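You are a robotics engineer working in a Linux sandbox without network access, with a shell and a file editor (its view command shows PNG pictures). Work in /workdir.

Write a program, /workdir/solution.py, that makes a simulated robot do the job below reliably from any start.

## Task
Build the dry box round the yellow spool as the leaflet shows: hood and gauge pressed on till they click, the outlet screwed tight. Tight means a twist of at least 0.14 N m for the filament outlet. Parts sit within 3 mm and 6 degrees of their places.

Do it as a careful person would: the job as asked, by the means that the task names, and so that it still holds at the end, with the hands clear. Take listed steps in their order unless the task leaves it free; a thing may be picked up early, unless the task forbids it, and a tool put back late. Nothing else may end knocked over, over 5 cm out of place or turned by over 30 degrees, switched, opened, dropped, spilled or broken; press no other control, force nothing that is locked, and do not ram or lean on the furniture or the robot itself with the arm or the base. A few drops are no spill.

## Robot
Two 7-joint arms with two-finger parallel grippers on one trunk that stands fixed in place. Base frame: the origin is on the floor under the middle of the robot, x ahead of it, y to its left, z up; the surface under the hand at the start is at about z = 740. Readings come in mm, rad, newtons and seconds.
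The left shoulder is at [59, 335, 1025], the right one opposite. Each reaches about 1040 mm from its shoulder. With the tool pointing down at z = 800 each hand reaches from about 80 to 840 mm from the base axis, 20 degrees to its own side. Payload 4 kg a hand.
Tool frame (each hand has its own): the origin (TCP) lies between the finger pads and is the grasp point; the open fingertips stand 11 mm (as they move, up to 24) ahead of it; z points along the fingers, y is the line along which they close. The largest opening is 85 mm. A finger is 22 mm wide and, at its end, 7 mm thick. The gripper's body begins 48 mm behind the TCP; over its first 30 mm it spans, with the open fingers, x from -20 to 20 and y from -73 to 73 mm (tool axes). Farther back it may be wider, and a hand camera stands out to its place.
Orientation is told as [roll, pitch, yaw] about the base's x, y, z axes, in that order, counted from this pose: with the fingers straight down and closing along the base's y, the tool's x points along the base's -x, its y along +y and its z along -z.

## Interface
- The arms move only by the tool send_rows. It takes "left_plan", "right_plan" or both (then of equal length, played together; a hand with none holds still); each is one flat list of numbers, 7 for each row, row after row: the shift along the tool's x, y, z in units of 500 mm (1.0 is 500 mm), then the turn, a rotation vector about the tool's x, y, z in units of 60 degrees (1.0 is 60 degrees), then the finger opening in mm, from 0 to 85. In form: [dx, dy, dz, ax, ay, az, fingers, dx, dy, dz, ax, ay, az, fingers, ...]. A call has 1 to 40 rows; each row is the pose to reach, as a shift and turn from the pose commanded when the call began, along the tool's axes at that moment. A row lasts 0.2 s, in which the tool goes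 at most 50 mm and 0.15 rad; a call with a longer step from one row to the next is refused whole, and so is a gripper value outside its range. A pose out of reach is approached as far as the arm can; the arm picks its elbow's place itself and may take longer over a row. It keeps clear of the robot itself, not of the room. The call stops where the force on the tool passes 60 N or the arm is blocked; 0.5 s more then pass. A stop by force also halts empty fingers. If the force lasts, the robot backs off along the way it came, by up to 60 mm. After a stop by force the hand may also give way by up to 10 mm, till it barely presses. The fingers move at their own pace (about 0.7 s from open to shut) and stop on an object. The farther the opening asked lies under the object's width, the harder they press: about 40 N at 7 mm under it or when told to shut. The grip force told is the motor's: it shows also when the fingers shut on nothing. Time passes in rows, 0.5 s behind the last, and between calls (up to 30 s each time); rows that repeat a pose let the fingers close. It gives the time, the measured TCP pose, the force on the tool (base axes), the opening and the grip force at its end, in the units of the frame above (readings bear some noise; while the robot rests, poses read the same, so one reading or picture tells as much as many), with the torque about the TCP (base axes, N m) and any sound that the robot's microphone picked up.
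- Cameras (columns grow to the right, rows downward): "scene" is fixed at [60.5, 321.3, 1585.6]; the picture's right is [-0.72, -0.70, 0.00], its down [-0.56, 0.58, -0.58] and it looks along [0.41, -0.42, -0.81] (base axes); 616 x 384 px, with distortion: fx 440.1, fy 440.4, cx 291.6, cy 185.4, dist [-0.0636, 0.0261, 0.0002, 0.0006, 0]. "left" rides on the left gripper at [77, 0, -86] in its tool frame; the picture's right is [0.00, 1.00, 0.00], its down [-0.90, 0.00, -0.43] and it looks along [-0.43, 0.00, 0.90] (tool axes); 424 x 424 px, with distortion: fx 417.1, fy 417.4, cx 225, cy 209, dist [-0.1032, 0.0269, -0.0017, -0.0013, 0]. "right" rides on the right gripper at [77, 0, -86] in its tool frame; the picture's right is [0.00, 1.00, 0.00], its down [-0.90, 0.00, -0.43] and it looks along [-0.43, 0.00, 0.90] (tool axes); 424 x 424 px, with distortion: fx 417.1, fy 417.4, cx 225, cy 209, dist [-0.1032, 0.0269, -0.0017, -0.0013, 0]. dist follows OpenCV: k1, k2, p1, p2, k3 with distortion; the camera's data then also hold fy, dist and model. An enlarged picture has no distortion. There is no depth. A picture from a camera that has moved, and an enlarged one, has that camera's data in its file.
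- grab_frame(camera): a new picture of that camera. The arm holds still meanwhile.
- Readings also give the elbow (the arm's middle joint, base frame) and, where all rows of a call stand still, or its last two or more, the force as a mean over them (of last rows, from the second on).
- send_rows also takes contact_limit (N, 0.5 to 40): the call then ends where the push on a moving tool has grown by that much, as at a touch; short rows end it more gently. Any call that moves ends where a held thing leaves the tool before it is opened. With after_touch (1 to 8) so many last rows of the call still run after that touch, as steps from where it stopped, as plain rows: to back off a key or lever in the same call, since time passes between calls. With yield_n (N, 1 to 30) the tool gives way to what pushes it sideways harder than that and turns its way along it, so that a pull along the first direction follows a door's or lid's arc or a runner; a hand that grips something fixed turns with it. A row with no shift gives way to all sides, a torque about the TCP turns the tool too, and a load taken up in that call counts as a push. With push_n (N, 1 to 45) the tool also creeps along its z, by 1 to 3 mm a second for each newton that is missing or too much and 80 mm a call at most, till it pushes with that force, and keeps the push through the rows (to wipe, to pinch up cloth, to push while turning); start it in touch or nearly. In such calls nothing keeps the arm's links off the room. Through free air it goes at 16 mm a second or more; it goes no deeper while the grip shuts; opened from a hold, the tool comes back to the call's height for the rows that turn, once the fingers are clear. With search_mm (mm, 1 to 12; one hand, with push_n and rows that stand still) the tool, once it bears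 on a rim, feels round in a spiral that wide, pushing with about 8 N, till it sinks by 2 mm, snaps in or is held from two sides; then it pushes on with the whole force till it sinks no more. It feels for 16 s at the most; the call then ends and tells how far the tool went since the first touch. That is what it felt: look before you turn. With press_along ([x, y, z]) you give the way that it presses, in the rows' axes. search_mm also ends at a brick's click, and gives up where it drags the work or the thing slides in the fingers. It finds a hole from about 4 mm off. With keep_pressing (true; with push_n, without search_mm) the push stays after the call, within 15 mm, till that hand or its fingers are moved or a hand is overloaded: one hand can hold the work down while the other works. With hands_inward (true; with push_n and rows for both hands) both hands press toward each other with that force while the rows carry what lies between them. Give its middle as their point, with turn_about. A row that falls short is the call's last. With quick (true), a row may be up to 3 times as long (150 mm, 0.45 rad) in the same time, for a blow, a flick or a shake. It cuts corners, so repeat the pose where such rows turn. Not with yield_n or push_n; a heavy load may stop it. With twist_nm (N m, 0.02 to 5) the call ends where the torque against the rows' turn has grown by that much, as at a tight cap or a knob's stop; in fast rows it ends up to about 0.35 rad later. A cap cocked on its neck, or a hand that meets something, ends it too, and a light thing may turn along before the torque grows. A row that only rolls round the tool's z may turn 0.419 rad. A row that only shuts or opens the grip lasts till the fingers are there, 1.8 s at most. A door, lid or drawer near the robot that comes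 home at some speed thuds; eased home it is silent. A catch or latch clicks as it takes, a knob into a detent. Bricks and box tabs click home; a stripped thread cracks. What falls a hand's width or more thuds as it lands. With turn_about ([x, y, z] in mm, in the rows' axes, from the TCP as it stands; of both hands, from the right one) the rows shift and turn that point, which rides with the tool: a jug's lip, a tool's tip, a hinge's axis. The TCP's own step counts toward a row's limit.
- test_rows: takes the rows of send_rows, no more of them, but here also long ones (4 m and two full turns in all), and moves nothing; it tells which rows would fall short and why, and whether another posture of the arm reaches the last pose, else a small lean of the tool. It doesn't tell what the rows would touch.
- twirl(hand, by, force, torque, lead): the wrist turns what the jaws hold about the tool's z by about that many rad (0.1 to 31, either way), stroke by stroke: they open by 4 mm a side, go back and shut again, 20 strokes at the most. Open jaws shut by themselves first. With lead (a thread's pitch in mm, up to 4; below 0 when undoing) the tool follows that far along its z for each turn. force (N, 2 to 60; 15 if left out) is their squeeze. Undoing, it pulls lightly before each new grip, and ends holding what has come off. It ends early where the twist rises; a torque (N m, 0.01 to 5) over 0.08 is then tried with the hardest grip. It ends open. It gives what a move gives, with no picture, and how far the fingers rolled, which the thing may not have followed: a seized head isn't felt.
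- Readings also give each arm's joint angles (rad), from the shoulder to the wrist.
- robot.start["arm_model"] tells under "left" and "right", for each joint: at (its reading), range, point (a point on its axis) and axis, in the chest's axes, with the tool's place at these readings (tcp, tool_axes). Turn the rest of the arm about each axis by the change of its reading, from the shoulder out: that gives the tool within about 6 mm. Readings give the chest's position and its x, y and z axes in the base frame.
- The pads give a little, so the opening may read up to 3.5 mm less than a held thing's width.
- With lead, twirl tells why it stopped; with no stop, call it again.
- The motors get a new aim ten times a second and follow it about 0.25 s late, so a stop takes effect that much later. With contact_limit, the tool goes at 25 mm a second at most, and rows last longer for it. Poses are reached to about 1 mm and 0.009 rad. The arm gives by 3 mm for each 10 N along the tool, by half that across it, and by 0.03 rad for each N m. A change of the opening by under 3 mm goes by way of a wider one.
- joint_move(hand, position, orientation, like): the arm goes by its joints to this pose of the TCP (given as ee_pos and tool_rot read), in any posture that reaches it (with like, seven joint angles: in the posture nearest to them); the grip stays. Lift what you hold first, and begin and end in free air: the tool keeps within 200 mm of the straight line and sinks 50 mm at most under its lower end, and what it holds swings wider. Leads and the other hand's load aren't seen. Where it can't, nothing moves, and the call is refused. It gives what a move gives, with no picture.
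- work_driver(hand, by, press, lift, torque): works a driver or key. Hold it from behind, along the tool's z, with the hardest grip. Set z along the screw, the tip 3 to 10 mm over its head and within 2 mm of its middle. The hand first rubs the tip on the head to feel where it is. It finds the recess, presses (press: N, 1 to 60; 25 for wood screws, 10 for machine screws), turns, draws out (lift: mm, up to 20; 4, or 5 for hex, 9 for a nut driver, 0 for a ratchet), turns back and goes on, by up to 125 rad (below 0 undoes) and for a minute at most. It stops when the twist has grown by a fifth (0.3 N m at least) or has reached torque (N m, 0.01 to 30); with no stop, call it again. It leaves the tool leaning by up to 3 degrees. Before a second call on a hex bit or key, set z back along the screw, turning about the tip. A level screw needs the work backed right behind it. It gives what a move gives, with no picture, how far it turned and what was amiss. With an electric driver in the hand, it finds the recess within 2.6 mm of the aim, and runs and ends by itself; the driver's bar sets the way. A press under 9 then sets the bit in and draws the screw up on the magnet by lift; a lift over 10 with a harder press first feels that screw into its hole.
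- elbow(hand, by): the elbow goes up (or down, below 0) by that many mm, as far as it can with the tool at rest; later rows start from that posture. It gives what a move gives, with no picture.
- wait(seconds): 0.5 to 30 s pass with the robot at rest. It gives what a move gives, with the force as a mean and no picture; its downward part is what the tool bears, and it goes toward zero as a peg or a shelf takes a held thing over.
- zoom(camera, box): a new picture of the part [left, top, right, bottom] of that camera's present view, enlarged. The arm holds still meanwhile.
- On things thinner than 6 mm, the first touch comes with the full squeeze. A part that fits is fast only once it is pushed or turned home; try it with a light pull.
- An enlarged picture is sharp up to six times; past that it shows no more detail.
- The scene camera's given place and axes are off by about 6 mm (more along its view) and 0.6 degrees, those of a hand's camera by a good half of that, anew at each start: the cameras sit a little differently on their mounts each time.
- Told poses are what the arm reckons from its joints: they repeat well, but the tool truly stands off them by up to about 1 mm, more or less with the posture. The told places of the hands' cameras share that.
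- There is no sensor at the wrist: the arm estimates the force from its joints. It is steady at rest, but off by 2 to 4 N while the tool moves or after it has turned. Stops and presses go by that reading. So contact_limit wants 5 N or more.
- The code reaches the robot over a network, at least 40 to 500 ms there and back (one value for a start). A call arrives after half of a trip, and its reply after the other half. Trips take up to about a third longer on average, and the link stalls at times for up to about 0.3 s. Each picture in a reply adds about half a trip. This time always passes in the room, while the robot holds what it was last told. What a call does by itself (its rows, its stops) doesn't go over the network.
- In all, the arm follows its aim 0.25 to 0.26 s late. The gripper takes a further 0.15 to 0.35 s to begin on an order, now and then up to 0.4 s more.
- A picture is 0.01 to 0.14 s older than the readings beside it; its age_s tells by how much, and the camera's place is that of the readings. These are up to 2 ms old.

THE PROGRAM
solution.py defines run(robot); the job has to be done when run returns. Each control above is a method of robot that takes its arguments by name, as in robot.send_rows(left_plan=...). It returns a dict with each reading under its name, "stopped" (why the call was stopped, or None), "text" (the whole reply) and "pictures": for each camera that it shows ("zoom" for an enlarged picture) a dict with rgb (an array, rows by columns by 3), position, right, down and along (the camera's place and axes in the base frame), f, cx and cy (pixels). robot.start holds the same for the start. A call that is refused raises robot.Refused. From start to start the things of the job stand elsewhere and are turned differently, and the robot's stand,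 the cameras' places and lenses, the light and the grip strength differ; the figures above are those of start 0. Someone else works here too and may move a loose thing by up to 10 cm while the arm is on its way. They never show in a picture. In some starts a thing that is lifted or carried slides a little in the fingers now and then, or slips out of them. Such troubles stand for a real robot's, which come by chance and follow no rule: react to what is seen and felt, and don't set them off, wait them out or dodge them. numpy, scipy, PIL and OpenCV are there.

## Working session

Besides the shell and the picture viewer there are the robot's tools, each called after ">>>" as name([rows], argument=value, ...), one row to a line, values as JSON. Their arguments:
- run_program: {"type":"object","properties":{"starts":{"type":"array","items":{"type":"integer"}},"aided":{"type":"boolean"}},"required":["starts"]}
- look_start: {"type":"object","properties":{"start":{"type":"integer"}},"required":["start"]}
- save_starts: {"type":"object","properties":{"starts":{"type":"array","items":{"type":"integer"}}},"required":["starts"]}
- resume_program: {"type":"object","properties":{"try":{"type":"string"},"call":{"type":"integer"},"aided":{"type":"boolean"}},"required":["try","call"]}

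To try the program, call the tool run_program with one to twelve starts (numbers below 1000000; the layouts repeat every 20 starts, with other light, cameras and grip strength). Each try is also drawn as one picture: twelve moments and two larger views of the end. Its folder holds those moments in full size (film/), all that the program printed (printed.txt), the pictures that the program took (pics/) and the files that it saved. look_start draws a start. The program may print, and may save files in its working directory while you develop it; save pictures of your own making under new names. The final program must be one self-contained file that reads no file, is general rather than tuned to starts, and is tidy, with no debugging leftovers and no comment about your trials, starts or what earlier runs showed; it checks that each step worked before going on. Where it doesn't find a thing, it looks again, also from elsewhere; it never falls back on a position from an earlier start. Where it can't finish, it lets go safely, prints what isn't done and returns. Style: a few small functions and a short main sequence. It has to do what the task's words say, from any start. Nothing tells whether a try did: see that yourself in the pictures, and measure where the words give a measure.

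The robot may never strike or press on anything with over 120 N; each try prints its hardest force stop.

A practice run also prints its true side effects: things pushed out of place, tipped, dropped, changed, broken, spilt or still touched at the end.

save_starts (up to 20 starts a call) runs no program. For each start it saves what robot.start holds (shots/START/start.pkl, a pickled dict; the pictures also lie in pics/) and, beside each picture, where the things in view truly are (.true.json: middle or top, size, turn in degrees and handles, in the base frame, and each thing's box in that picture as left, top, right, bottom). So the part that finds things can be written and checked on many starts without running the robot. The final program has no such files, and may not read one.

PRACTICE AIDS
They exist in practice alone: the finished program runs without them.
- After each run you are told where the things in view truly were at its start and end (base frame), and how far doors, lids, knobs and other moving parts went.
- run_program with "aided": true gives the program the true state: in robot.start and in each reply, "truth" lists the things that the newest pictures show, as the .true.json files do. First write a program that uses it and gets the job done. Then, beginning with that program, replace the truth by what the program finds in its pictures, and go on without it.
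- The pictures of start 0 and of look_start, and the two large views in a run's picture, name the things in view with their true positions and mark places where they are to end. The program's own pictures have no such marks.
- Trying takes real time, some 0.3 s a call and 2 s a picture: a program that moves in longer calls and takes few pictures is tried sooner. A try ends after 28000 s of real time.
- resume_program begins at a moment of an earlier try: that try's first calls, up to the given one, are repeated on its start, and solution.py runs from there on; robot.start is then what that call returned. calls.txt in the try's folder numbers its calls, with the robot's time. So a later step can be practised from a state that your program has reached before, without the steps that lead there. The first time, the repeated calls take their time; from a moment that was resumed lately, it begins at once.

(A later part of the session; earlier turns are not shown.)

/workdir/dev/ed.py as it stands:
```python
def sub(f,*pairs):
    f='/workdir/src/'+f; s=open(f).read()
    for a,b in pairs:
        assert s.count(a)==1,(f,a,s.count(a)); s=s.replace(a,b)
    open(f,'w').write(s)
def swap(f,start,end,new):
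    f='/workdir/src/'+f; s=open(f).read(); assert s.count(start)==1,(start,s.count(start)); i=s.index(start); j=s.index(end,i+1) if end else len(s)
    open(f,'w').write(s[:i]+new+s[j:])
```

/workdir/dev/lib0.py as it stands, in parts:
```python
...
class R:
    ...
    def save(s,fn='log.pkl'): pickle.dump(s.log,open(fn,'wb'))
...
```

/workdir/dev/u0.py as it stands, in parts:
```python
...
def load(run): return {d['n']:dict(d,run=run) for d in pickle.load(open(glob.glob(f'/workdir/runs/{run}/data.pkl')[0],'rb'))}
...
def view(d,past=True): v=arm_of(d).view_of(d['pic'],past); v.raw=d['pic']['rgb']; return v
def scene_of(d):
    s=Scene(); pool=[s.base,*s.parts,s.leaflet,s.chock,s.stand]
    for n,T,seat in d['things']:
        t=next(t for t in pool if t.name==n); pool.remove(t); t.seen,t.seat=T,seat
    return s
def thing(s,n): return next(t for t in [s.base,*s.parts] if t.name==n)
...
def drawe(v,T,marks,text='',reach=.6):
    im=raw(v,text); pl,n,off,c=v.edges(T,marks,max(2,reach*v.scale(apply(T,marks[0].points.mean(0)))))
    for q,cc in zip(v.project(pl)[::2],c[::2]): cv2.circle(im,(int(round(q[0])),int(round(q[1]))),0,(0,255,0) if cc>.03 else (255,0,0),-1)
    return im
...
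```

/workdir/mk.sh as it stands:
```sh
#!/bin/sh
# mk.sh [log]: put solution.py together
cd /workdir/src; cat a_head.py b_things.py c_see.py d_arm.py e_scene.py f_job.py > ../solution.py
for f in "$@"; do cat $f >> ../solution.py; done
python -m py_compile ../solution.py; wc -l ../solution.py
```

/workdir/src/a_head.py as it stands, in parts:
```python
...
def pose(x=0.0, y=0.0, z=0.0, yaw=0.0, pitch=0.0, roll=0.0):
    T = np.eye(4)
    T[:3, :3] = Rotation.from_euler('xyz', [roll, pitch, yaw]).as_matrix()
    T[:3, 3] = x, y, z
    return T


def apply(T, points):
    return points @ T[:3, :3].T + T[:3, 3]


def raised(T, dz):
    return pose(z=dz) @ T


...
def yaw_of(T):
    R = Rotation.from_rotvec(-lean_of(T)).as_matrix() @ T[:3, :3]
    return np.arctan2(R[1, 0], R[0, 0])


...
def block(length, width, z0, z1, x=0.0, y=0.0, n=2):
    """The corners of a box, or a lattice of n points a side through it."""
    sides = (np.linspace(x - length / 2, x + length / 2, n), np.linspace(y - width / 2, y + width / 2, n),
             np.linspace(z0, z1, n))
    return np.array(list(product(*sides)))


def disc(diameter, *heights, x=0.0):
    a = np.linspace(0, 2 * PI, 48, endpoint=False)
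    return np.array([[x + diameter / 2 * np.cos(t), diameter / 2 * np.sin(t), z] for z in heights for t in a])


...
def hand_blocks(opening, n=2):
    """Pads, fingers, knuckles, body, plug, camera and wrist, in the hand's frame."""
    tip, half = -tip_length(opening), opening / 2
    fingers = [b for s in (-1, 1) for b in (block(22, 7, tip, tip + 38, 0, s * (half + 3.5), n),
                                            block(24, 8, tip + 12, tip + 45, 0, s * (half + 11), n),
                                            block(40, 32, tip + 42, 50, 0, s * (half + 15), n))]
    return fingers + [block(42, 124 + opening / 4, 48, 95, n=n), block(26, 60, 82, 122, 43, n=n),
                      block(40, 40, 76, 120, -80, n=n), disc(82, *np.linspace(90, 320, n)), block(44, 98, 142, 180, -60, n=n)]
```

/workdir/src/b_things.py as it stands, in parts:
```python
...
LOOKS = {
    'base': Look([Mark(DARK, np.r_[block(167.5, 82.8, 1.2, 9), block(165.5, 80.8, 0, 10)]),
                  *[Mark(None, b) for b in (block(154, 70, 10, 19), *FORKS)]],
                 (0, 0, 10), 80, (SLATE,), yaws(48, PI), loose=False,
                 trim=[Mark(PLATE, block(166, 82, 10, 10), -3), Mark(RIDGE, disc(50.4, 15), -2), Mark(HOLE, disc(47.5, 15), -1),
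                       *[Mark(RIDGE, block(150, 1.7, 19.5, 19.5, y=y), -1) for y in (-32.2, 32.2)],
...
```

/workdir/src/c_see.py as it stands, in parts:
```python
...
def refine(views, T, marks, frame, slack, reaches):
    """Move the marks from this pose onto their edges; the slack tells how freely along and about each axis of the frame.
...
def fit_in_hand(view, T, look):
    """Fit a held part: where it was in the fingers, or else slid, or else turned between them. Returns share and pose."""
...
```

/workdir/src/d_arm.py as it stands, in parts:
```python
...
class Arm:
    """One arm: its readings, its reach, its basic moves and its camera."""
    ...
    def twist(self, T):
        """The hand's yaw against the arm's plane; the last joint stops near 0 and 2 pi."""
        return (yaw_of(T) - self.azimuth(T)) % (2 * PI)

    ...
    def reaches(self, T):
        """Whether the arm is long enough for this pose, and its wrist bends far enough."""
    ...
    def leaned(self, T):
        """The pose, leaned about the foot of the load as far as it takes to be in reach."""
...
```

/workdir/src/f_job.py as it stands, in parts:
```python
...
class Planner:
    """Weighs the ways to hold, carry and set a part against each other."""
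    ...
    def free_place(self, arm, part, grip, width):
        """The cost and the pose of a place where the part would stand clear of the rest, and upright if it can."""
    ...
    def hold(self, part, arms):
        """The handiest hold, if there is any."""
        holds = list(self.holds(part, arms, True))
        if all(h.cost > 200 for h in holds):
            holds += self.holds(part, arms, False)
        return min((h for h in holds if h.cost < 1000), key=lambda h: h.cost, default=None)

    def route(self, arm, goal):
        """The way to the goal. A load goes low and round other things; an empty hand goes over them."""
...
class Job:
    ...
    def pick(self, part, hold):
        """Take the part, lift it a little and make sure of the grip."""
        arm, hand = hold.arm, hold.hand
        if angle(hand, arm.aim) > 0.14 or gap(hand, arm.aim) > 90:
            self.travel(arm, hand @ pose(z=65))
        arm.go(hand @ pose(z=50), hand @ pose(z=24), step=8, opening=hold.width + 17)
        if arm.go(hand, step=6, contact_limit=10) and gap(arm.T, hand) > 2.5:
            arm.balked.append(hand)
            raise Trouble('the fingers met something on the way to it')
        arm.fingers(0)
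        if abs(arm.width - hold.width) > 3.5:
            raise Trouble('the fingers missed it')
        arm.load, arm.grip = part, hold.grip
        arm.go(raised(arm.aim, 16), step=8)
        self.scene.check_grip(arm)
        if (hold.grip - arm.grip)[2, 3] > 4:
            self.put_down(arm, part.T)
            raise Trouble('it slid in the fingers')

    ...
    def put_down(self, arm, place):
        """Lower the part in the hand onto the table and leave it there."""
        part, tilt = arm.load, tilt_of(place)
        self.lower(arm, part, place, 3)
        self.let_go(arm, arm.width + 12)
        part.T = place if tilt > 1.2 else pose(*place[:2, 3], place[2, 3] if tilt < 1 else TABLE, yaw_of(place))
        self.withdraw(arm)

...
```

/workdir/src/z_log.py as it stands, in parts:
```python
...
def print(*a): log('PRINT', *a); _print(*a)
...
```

View /workdir/runs/061_start150/film.png

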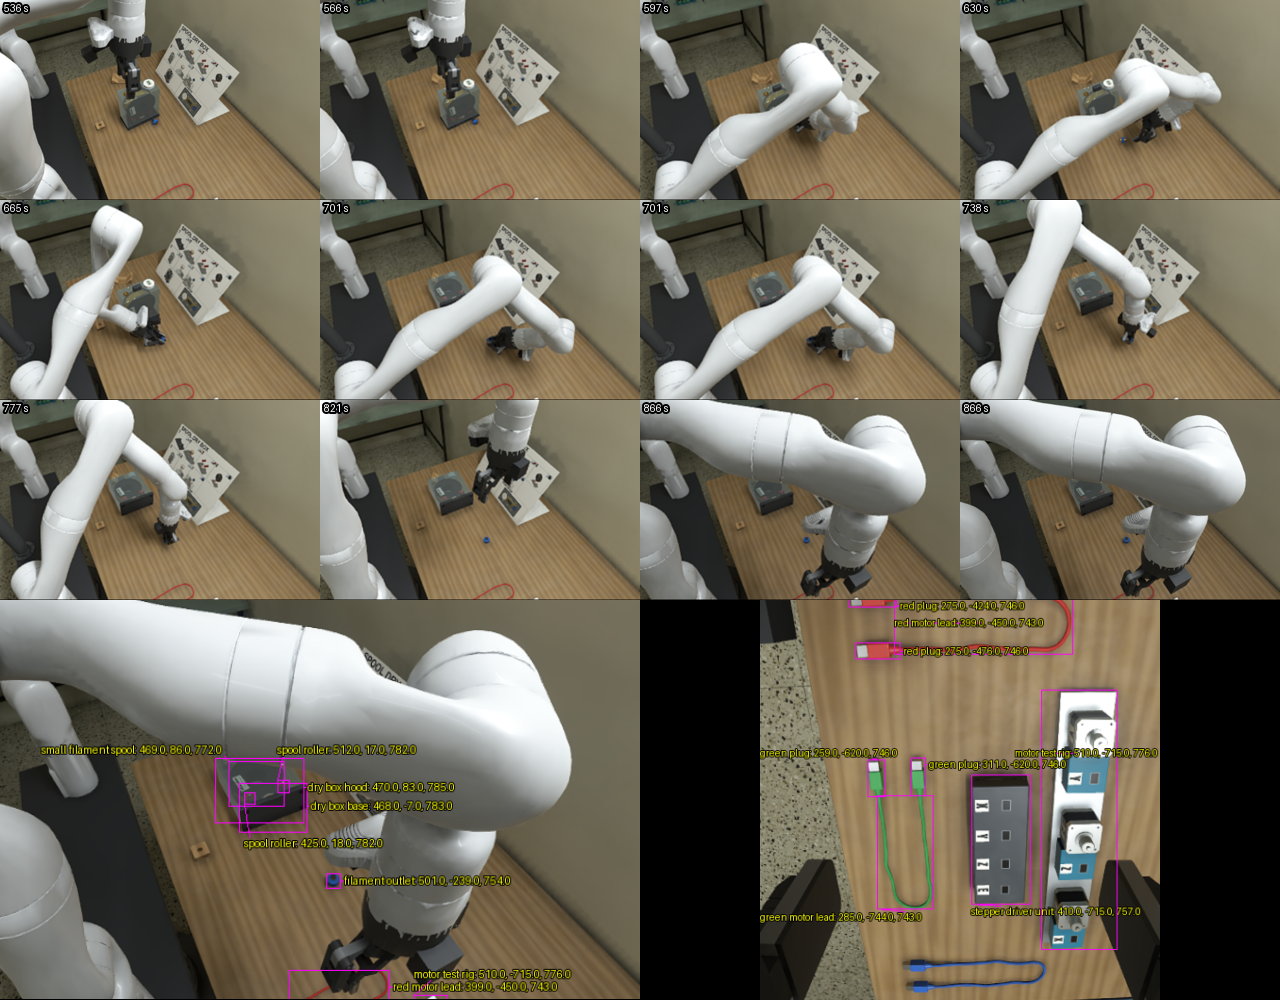

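```bash
cd /workdir/dev; cat > c3.py <<'E'
from u0 import *
class R: start={f'{h}_{k}':v for h in ('left','right') for k,v in dict(tool_rot=[0,0,0],ee_pos=[0,0,0],contact_force=[0,0,0],gripper_width=85).items()}|{'left_joint angles':[0]*7,'right_joint angles':[0]*7,'text':''}
D=load('061_start150'); d=D[43]; s=scene_of(d); arms=[Arm(R,'right'),Arm(R,'left')]
a=arms[0]; a.T=a.aim=d['T']; a.joints=[0.45, 0.88, -0.43, 2.29, 1.81, 1.11, -3.01]; a.load=part=thing(s,'outlet'); a.grip=D[50]['grip']; a.width=25.5; a.opening=0
P=Planner(s,arms)
c,place=P.free_place(a,part,a.grip,a.width); goal=raised(place,22)@inv(a.grip); print(c,place,goal)
for T in P.route(a,goal): L=a.leaned(T); print(T[:3,3].round(), 'yaw %.2f'%yaw_of(T),'z',T[:3,2],a.reaches(T),'tw %.2f'%a.twist(T),'wrist',(L@pose(z=310))[:3,3].round())
E
python c3.py; python - <<'E'
import pickle
s=pickle.load(open('/workdir/shots/0/start.pkl','rb'))
for j in s['arm_model']['right']['joints'] if 'joints' in s['arm_model']['right'] else [s['arm_model']['right']]: print(j)
E
```

```text
86.24818501523303 [[  -0.5    -0.87    0.    500.  ]
 [   0.87   -0.5     0.   -240.  ]
 [   0.      0.      1.    740.  ]
 [   0.      0.      0.      1.  ]] [[  -0.36   -0.87    0.35  515.1 ]
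 [   0.62   -0.5    -0.6  -266.16]
 [   0.7     0.      0.72  794.62]
 [   0.      0.      0.      1.  ]]
[ 477. -224.  848.] yaw 2.62 z [-0.62  0.36  0.7 ] True tw 2.37 wrist [ 285. -112. 1064.]
[ 480. -227.  848.] yaw 2.58 z [-0.57  0.3   0.77] True tw 2.34 wrist [ 304. -134. 1086.]
[ 482. -230.  811.] yaw 2.54 z [-0.51  0.23  0.83] True tw 2.31 wrist [ 325. -157. 1068.]
[ 485. -233.  811.] yaw 2.51 z [-0.44  0.17  0.88] True tw 2.28 wrist [ 348. -182. 1084.]
[ 488. -236.  811.] yaw 2.47 z [-0.37  0.09  0.92] True tw 2.25 wrist [ 372. -207. 1097.]
[ 490. -239.  811.] yaw 2.43 z [-0.3   0.02  0.95] True tw 2.22 wrist [ 397. -233. 1106.]
[ 493. -242.  811.] yaw 2.39 z [-0.23 -0.06  0.97] True tw 2.19 wrist [ 423. -259. 1112.]
[ 496. -245.  811.] yaw 2.36 z [-0.15 -0.13  0.98] True tw 2.16 wrist [ 449. -286. 1114.]
[ 499. -248.  810.] yaw 2.32 z [-0.08 -0.21  0.98] True tw 2.13 wrist [ 475. -312. 1112.]
[ 501. -251.  809.] yaw 2.28 z [ 0.   -0.28  0.96] True tw 2.10 wrist [ 502. -338. 1106.]
[ 504. -254.  807.] yaw 2.24 z [ 0.08 -0.35  0.93] True tw 2.07 wrist [ 528. -364. 1096.]
[ 507. -257.  804.] yaw 2.21 z [ 0.15 -0.42  0.89] True tw 2.04 wrist [ 553. -388. 1081.]
[ 510. -260.  801.] yaw 2.17 z [ 0.22 -0.49  0.84] True tw 2.01 wrist [ 578. -411. 1063.]
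[ 512. -263.  797.] yaw 2.13 z [ 0.29 -0.55  0.79] True tw 1.98 wrist [ 601. -433. 1041.]
[ 515. -266.  793.] yaw 2.09 z [ 0.35 -0.6   0.72] True tw 1.96 wrist [ 623. -453. 1015.]
{'at': [-0.6531, 0.6833, -1.18944, 1.41703, 0.63111, 1.4556, 2.61834], 'range': [[-3.05433, 3.05433], [-2.19911, 2.19911], [-3.05433, 3.05433], [0.03491, 2.53073], [-3.05433, 3.05433], [-2.04204, 2.04204], [-3.05433, 3.05433]], 'point': [[60.0, -330.0, -128.4], [56.7, -334.3, 0.0], [158.4, -420.0, 163.2], [261.6, -496.1, 330.0], [438.8, -387.9, 310.2], [529.9, -335.2, 298.1], [530.1, -334.9, 130.7]], 'axis': [[0.0, 0.0, 1.0], [0.6076, 0.7942, 0.0], [-0.5014, 0.3836, -0.7755], [-0.3456, 0.733, 0.586], [-0.8607, -0.4964, 0.1134], [-0.4996, 0.8662, -0.0003], [-0.0016, -0.0006, 1.0]], 'slides': [False, False, False, False, False, False, False], 'tcp': [530.3, -334.9, -11.4], 'tool_axes': [[-1.0, 0.0001, -0.0016], [0.0001, 1.0, 0.0006], [0.0016, 0.0006, -1.0]]}
```

```bash
cd /workdir/dev; grep -l "slid in the fingers" ../runs/*/printed.txt; grep -h "slid in the fingers" ../runs/*/printed.txt | sort | uniq -c; cat > e.py <<'E'
from ed import *
sub('f_job.py',("self.put_down(arm, part.T)","self.put_down(arm, hand @ hold.grip)"))
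E
python e.py; cat > c4.py <<'E'
from u0 import *
D=load('061_start150'); ims=[]
for n,m in ((43,50),(21,23)):
    d=D[n]; v=view(d,False); T=v.hand@d['grip']; L=LOOKS['outlet']
    sh,S=fit_in_hand(v,T,L); s0=refine([v],T,L.marks,pose(*apply(T,L.middle)-v.hand[:3,3])@v.hand,[1.5, 0.5, 0.2, 0.008, 0.002, 0.004], (2, 1, .5))
    ims+=[drawe(v,s0[1],L.marks,'start %.2f'%s0[0]),drawe(v,S,L.marks,'fit %.2f'%sh)]
save('/tmp/m.png',[cv2.resize(i,(400,400)) for i in ims],4)
E
python c4.py
```

```text
../runs/035_start2/printed.txt
../runs/045_start3/printed.txt
../runs/051_start108/printed.txt
../runs/052_start115/printed.txt
../runs/059_start142/printed.txt
../runs/059_start143/printed.txt
../runs/059_start144/printed.txt
      4 Trouble with the hood: it slid in the fingers
      2 Trouble with the roller: it slid in the fingers
      2 Trouble with the spool: it slid in the fingers
```

View /tmp/m.png

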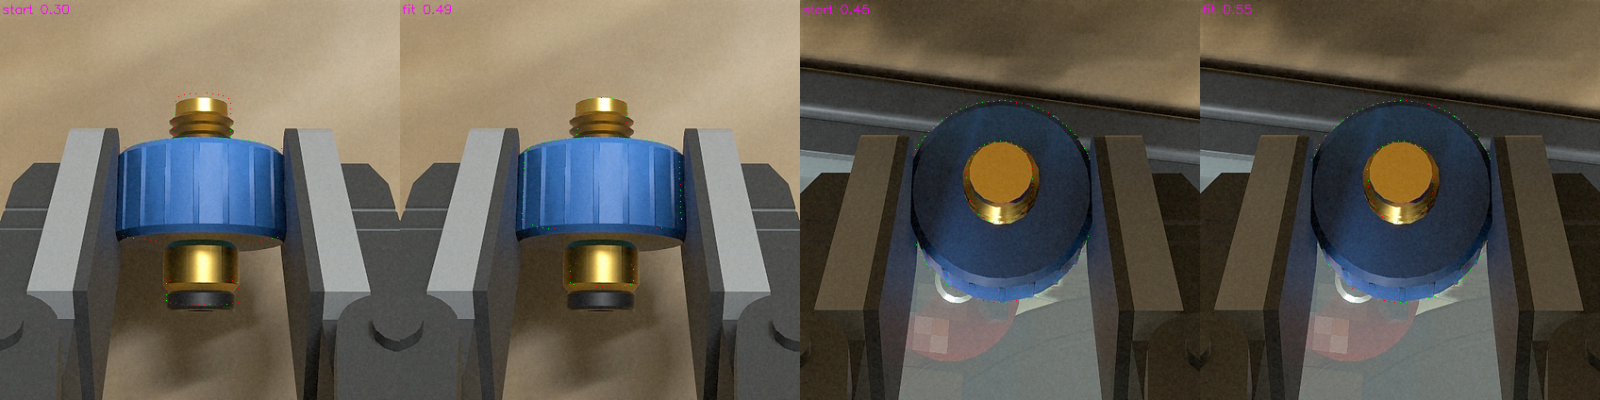

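```bash
cd /workdir/dev; cat > e.py <<'E'
from ed import *
sub('f_job.py',("if (hold.grip - arm.grip)[2, 3] > 4:","if hold.final and (hold.grip - arm.grip)[2, 3] > 4:"))
sub('a_head.py',("""                      block(40, 40, 76, 120, -80, n=n), disc(82, *np.linspace(90, 320, n)), block(44, 98, 142, 180, -60, n=n)]""",
"""                      block(40, 40, 76, 120, -80, n=n), block(44, 98, 142, 180, -60, n=n),
                      disc(82, *np.linspace(90, 240, n)), disc(110, 280, 350)]"""))
E
python e.py; cd ..; ./mk.sh z_log.py z_resume.py
```

```text
1435 ../solution.py
```

>>> resume_program(try="059_start150", call=279, aided=true)

```text
start 150: the program ran to its end; ended at 930 s after 114 calls; force stops 0; side effects: none; picture: runs/062_start150/film.png
truly, at the start (base frame, mm): dry box base middle [459.0, -67.0, 760.0], turned 2.0 degrees; spool roller middle [319.0, 151.0, 753.0], turned -57.0 degrees; spool roller middle [323.0, 243.0, 753.0], turned -58.0 degrees; desiccant pod middle [305.0, -290.0, 749.0], turned -68.0 degrees; small filament spool middle [485.0, 208.0, 817.0], turned -28.0 degrees; dry box hood middle [535.0, -284.0, 840.0], turned 46.0 degrees; humidity gauge middle [357.0, 34.0, 749.0], turned -63.0 degrees; filament outlet middle [482.0, 79.0, 754.0], turned 79.0 degrees; spool chock middle [485.0, 208.0, 753.0], turned -28.0 degrees; outlet stand middle [275.0, -30.0, 747.0], turned -90.0 degrees; dry box leaflet middle [768.0, -28.0, 873.0], turned -92.0 degrees
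truly, at the end (base frame, mm): dry box base middle [458.0, -67.0, 760.0], turned 1.0 degrees; spool roller middle [416.0, -69.0, 774.0], turned 1.0 degrees; spool roller middle [500.0, -67.0, 774.0], turned 1.0 degrees; desiccant pod middle [459.0, -68.0, 759.0], turned 20.0 degrees; small filament spool middle [458.0, -68.0, 841.0], turned -179.0 degrees; dry box hood middle [458.0, -67.0, 850.0], turned -179.0 degrees; filament outlet middle [404.0, -69.0, 936.0], turned -72.0 degrees; red motor lead middle [399.0, -450.0, 743.0]; red plug middle [275.0, -476.0, 746.0], turned 90.0 degrees; green plug middle [311.0, -620.0, 746.0], turned 0.0 degrees; red plug middle [275.0, -424.0, 746.0], turned 90.0 degrees; green plug middle [259.0, -620.0, 746.0], turned 0.0 degrees; stepper driver unit middle [410.0, -715.0, 757.0], turned -90.0 degrees; motor test rig middle [510.0, -715.0, 776.0], turned -90.0 degrees; green motor lead middle [285.0, -744.0, 743.0]
The dry box is built.
real 490 pics 19
```

```bash
cd /workdir/dev; WARY=1 python mkres.py 059_start144 245 hood; cd ..; ./mk.sh z_log.py z_resume.py; sed -n '243,247p' runs/059_start144/calls.txt
```

```text
247 [('base', [551.0, 28.0, 740.0], False), ('pod', [551.0, 28.0, 750.0], True), ('roller', [592.0, 17.0, 761.0], True), ('roller', [511.0, 39.0, 761.0], True), ('spool', [551.0, 28.0, 772.0], True), ('hood', [500.0, -240.0, 740.0], False), ('gauge', [307.0, -107.0, 740.0], False), ('outlet', [420.0, -101.0, 740.0], False), ('leaflet', [705.0, 0.0, 740.0], False), ('chock', [484.0, 197.0, 740.0], False), ('stand', [325.0, -31.0, 740.0], False)]
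1435 ../solution.py
243 506.3 s send_rows
244 507.9 s send_rows
245 509.5 s send_rows
246 514.5 s send_rows
247 514.8 s zoom
```

>>> resume_program(try="059_start144", call=245, aided=true)

```text
start 144: the program ran to its end; ended at 900 s after 169 calls; force stops 0; side effects: none; picture: runs/063_start144/film.png
truly, at the start (base frame, mm): dry box base middle [551.0, 28.0, 760.0], turned 165.0 degrees; spool roller middle [342.0, 73.0, 753.0], turned -122.0 degrees; spool roller middle [320.0, 165.0, 753.0], turned -93.0 degrees; desiccant pod middle [378.0, -250.0, 749.0], turned 117.0 degrees; small filament spool middle [485.0, 197.0, 817.0], turned -11.0 degrees; dry box hood middle [539.0, -293.0, 840.0], turned -48.0 degrees; humidity gauge middle [308.0, -108.0, 749.0], turned 142.0 degrees; filament outlet middle [421.0, -101.0, 754.0], turned -47.0 degrees; spool chock middle [485.0, 197.0, 753.0], turned -11.0 degrees; outlet stand middle [325.0, -30.0, 747.0], turned -90.0 degrees; dry box leaflet middle [808.0, -9.0, 873.0], turned -94.0 degrees; red motor lead middle [449.0, -450.0, 743.0]; red plug middle [325.0, -424.0, 746.0], turned 90.0 degrees
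truly, at the end (base frame, mm): dry box base middle [551.0, 28.0, 760.0], turned 165.0 degrees; small filament spool middle [551.0, 28.0, 841.0], turned -15.0 degrees; dry box hood middle [551.0, 28.0, 850.0], turned 165.0 degrees; humidity gauge middle [305.0, -107.0, 749.0], turned 143.0 degrees; filament outlet middle [331.0, -137.0, 753.0], turned 138.0 degrees; red plug middle [325.0, -476.0, 746.0], turned 90.0 degrees; green plug middle [361.0, -619.0, 746.0], turned 0.0 degrees; red motor lead middle [449.0, -450.0, 743.0]; red plug middle [325.0, -424.0, 746.0], turned 90.0 degrees; green plug middle [309.0, -619.0, 746.0], turned 0.0 degrees; stepper driver unit middle [460.0, -715.0, 757.0], turned -90.0 degrees; green motor lead middle [335.0, -744.0, 743.0]; motor test rig middle [560.0, -715.0, 776.0], turned -90.0 degrees
The spool has left its place.
Trouble with the spool: it slid in the fingers
Trouble with the hood: stopped in row 12 (right hand): the held thing left the tool
Not done: stopped on purpose. Still to fit: gauge, outlet
real 496 pics 53
```

```bash
cd /workdir; grep -v "examine\|track" runs/063_start144/log.txt | cut -c1-170 | head -50; ./mk.sh z_log.py; cp -r src old/src_064
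```

```text
   4  516.5 PICK hood right [ 497. -242.  942.] twist 2.94 lean 0.0 cost 45 True
   8  529.8 SITS spool False 0.21 [ 3.7 -1.1 -0. ] [551  28 842] yaw 165 tilt 0 ERR [ -37. -109.   78.] -0.4 truetilt 2
  11  532.6 SITS spool False 0.05 [-0.9  0.1  0. ] [551  28 842] yaw 165 tilt 0 ERR [ -37.3 -109.2   78. ] -0.3 truetilt 2
  11  532.6 PRINT The spool has left its place.
  19  549.5 PICK spool left [542. 135. 791.] twist 1.97 lean 0.05 cost 274 False
  25  563.3    grip 0.76 [ 70.3 -46.8 -26.3] lean [  0. -90.] w 46.1  [ 0.2 -0.2 -0.6] 14.3 truetilt 2
  27  573.5    grip 0.31 [ 63.4 -46.8 -18.3] lean [  0.  -95.9] w 45.4  [-6.9 -1.9  8.2] 5.1 truetilt 89
  31  581.0   LOWER spool True proud 7.2 F 17.15 lag [-1.8  0.3  5.9] stretch 364
  43  610.3 PICK spool right [345.  74. 868.] twist 5.22 lean 0.0 cost 3 True
  47  626.8 SITS roller True 0.90 [ 1.3 -0.1  0. ] [591  16 774] yaw 75 tilt 0 ERR [-0.7 -0.5 -0. ] -0.4 truetilt 90
  50  630.2 SITS roller True 0.90 [ 1.2 -0.6  0. ] [510  39 774] yaw 75 tilt 0 ERR [-1.3 -1.3  0. ] -0.4 truetilt 90
  55  648.7 PICK spool right [345.  74. 868.] twist 5.22 lean 0.0 cost 3 True
  60  657.5    grip 0.45 [   1.6   -0.  -141.4] lean [-0. -0.] w 44.2  [ 0.5  0.1 -0.5] -0.2 truetilt 90
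  65  665.8   LOWER spool True proud -1.2 F 2.56 lag [ 0.2 -0.5  3.4] stretch 521
  69  671.9 PRINT Trouble with the spool: it slid in the fingers
  73  675.5 PICK spool right [345.  74. 868.] twist 5.22 lean 0.0 cost 3 True
  77  692.0 SITS roller True 0.90 [ 1.2 -0.   0. ] [591  16 774] yaw 75 tilt 0 ERR [-0.8 -0.7 -0. ] -0.5 truetilt 90
  80  695.5 SITS roller True 0.91 [ 1.3 -0.3  0. ] [510  39 774] yaw 75 tilt 0 ERR [-1.  -1.2  0. ] -0.4 truetilt 90
  85  714.0 PICK spool right [345.  74. 868.] twist 5.22 lean 0.0 cost 3 True
  90  722.5    grip 0.44 [  -0.    -0.  -129.4] lean [0. 0.] w 44.2  [ 0.6  0.3 -0.2] -0.4 truetilt 90
  92  731.5    grip 0.40 [  -0.6   -0.  -129.4] lean [0. 0.] w 44.2  [-0.1  0.3  5.1] -0.2 truetilt 90
  95  736.7    grip 0.47 [   0.2   -0.  -135.4] lean [0. 0.] w 44.2  [ 0.2  0.1 -1. ] 0.3 truetilt 90
 107  756.0   LOWER spool True proud -1.6 F 3.16 lag [0.9 0.1 3.5] stretch 636
 113  762.6 SITS spool True 0.82 [-0.1  1.1  0. ] [550  28 842] yaw -15 tilt 0 ERR [-1.2 -0.4  1. ] -0.4 truetilt 90
 117  772.4 PICK hood right [ 497. -242.  942.] twist 2.94 lean 0.0 cost 44 True
 122  780.4    grip 0.79 [  -4.    -0.  -202.4] lean [0.  0.1] w 16.0  [-0.1 -0.5 -0. ] -0.2 truetilt 0
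 123  785.0        send_rows ['stopped in row 12 (right hand): the held thing left the tool; the commanded pose is now the measured one'] [544.9, -105.6, 1005.3]
 123  785.0 PRINT Trouble with the hood: stopped in row 12 (right hand): the held thing left the tool
 135  817.8 PICK hood right [ 517. -187.  942.] twist 2.8 lean 0.0 cost 43 True
 139  831.5 SITS spool True 0.75 [-0.2  0.6  0. ] [551  28 842] yaw -15 tilt 0 ERR [-0.1  0.   1. ] -0.4 truetilt 90
 144  847.1 PICK hood right [ 517. -186.  942.] twist 2.8 lean 0.0 cost 45 True
 149  855.0    grip 0.85 [  -4.1    0.  -202.6] lean [0. 0.] w 16.0  [-0.2 -0.7  0.4] 0.2 truetilt 0
 151  860.7    grip 0.85 [  -4.2    0.  -202.6] lean [-0.  0.] w 16.0  [-0.5 -0.8 -0.1] 0.4 truetilt 6
 155  871.3    grip 0.82 [  -4.3    0.  -202.6] lean [0.  0.1] w 16.0  [-0.5 -0.1 -0.6] -0.1 truetilt 0
 164  886.2        send_rows ['heard: snap'] [546.8, 28.8, 952.7]
 164  886.2   LOWER hood True proud 0.1 F 4.48 lag [-0.9  0.2  3.5] stretch 649
 168  892.1 PRINT Not done: stopped on purpose. Still to fit: gauge, outlet
1417 ../solution.py
```

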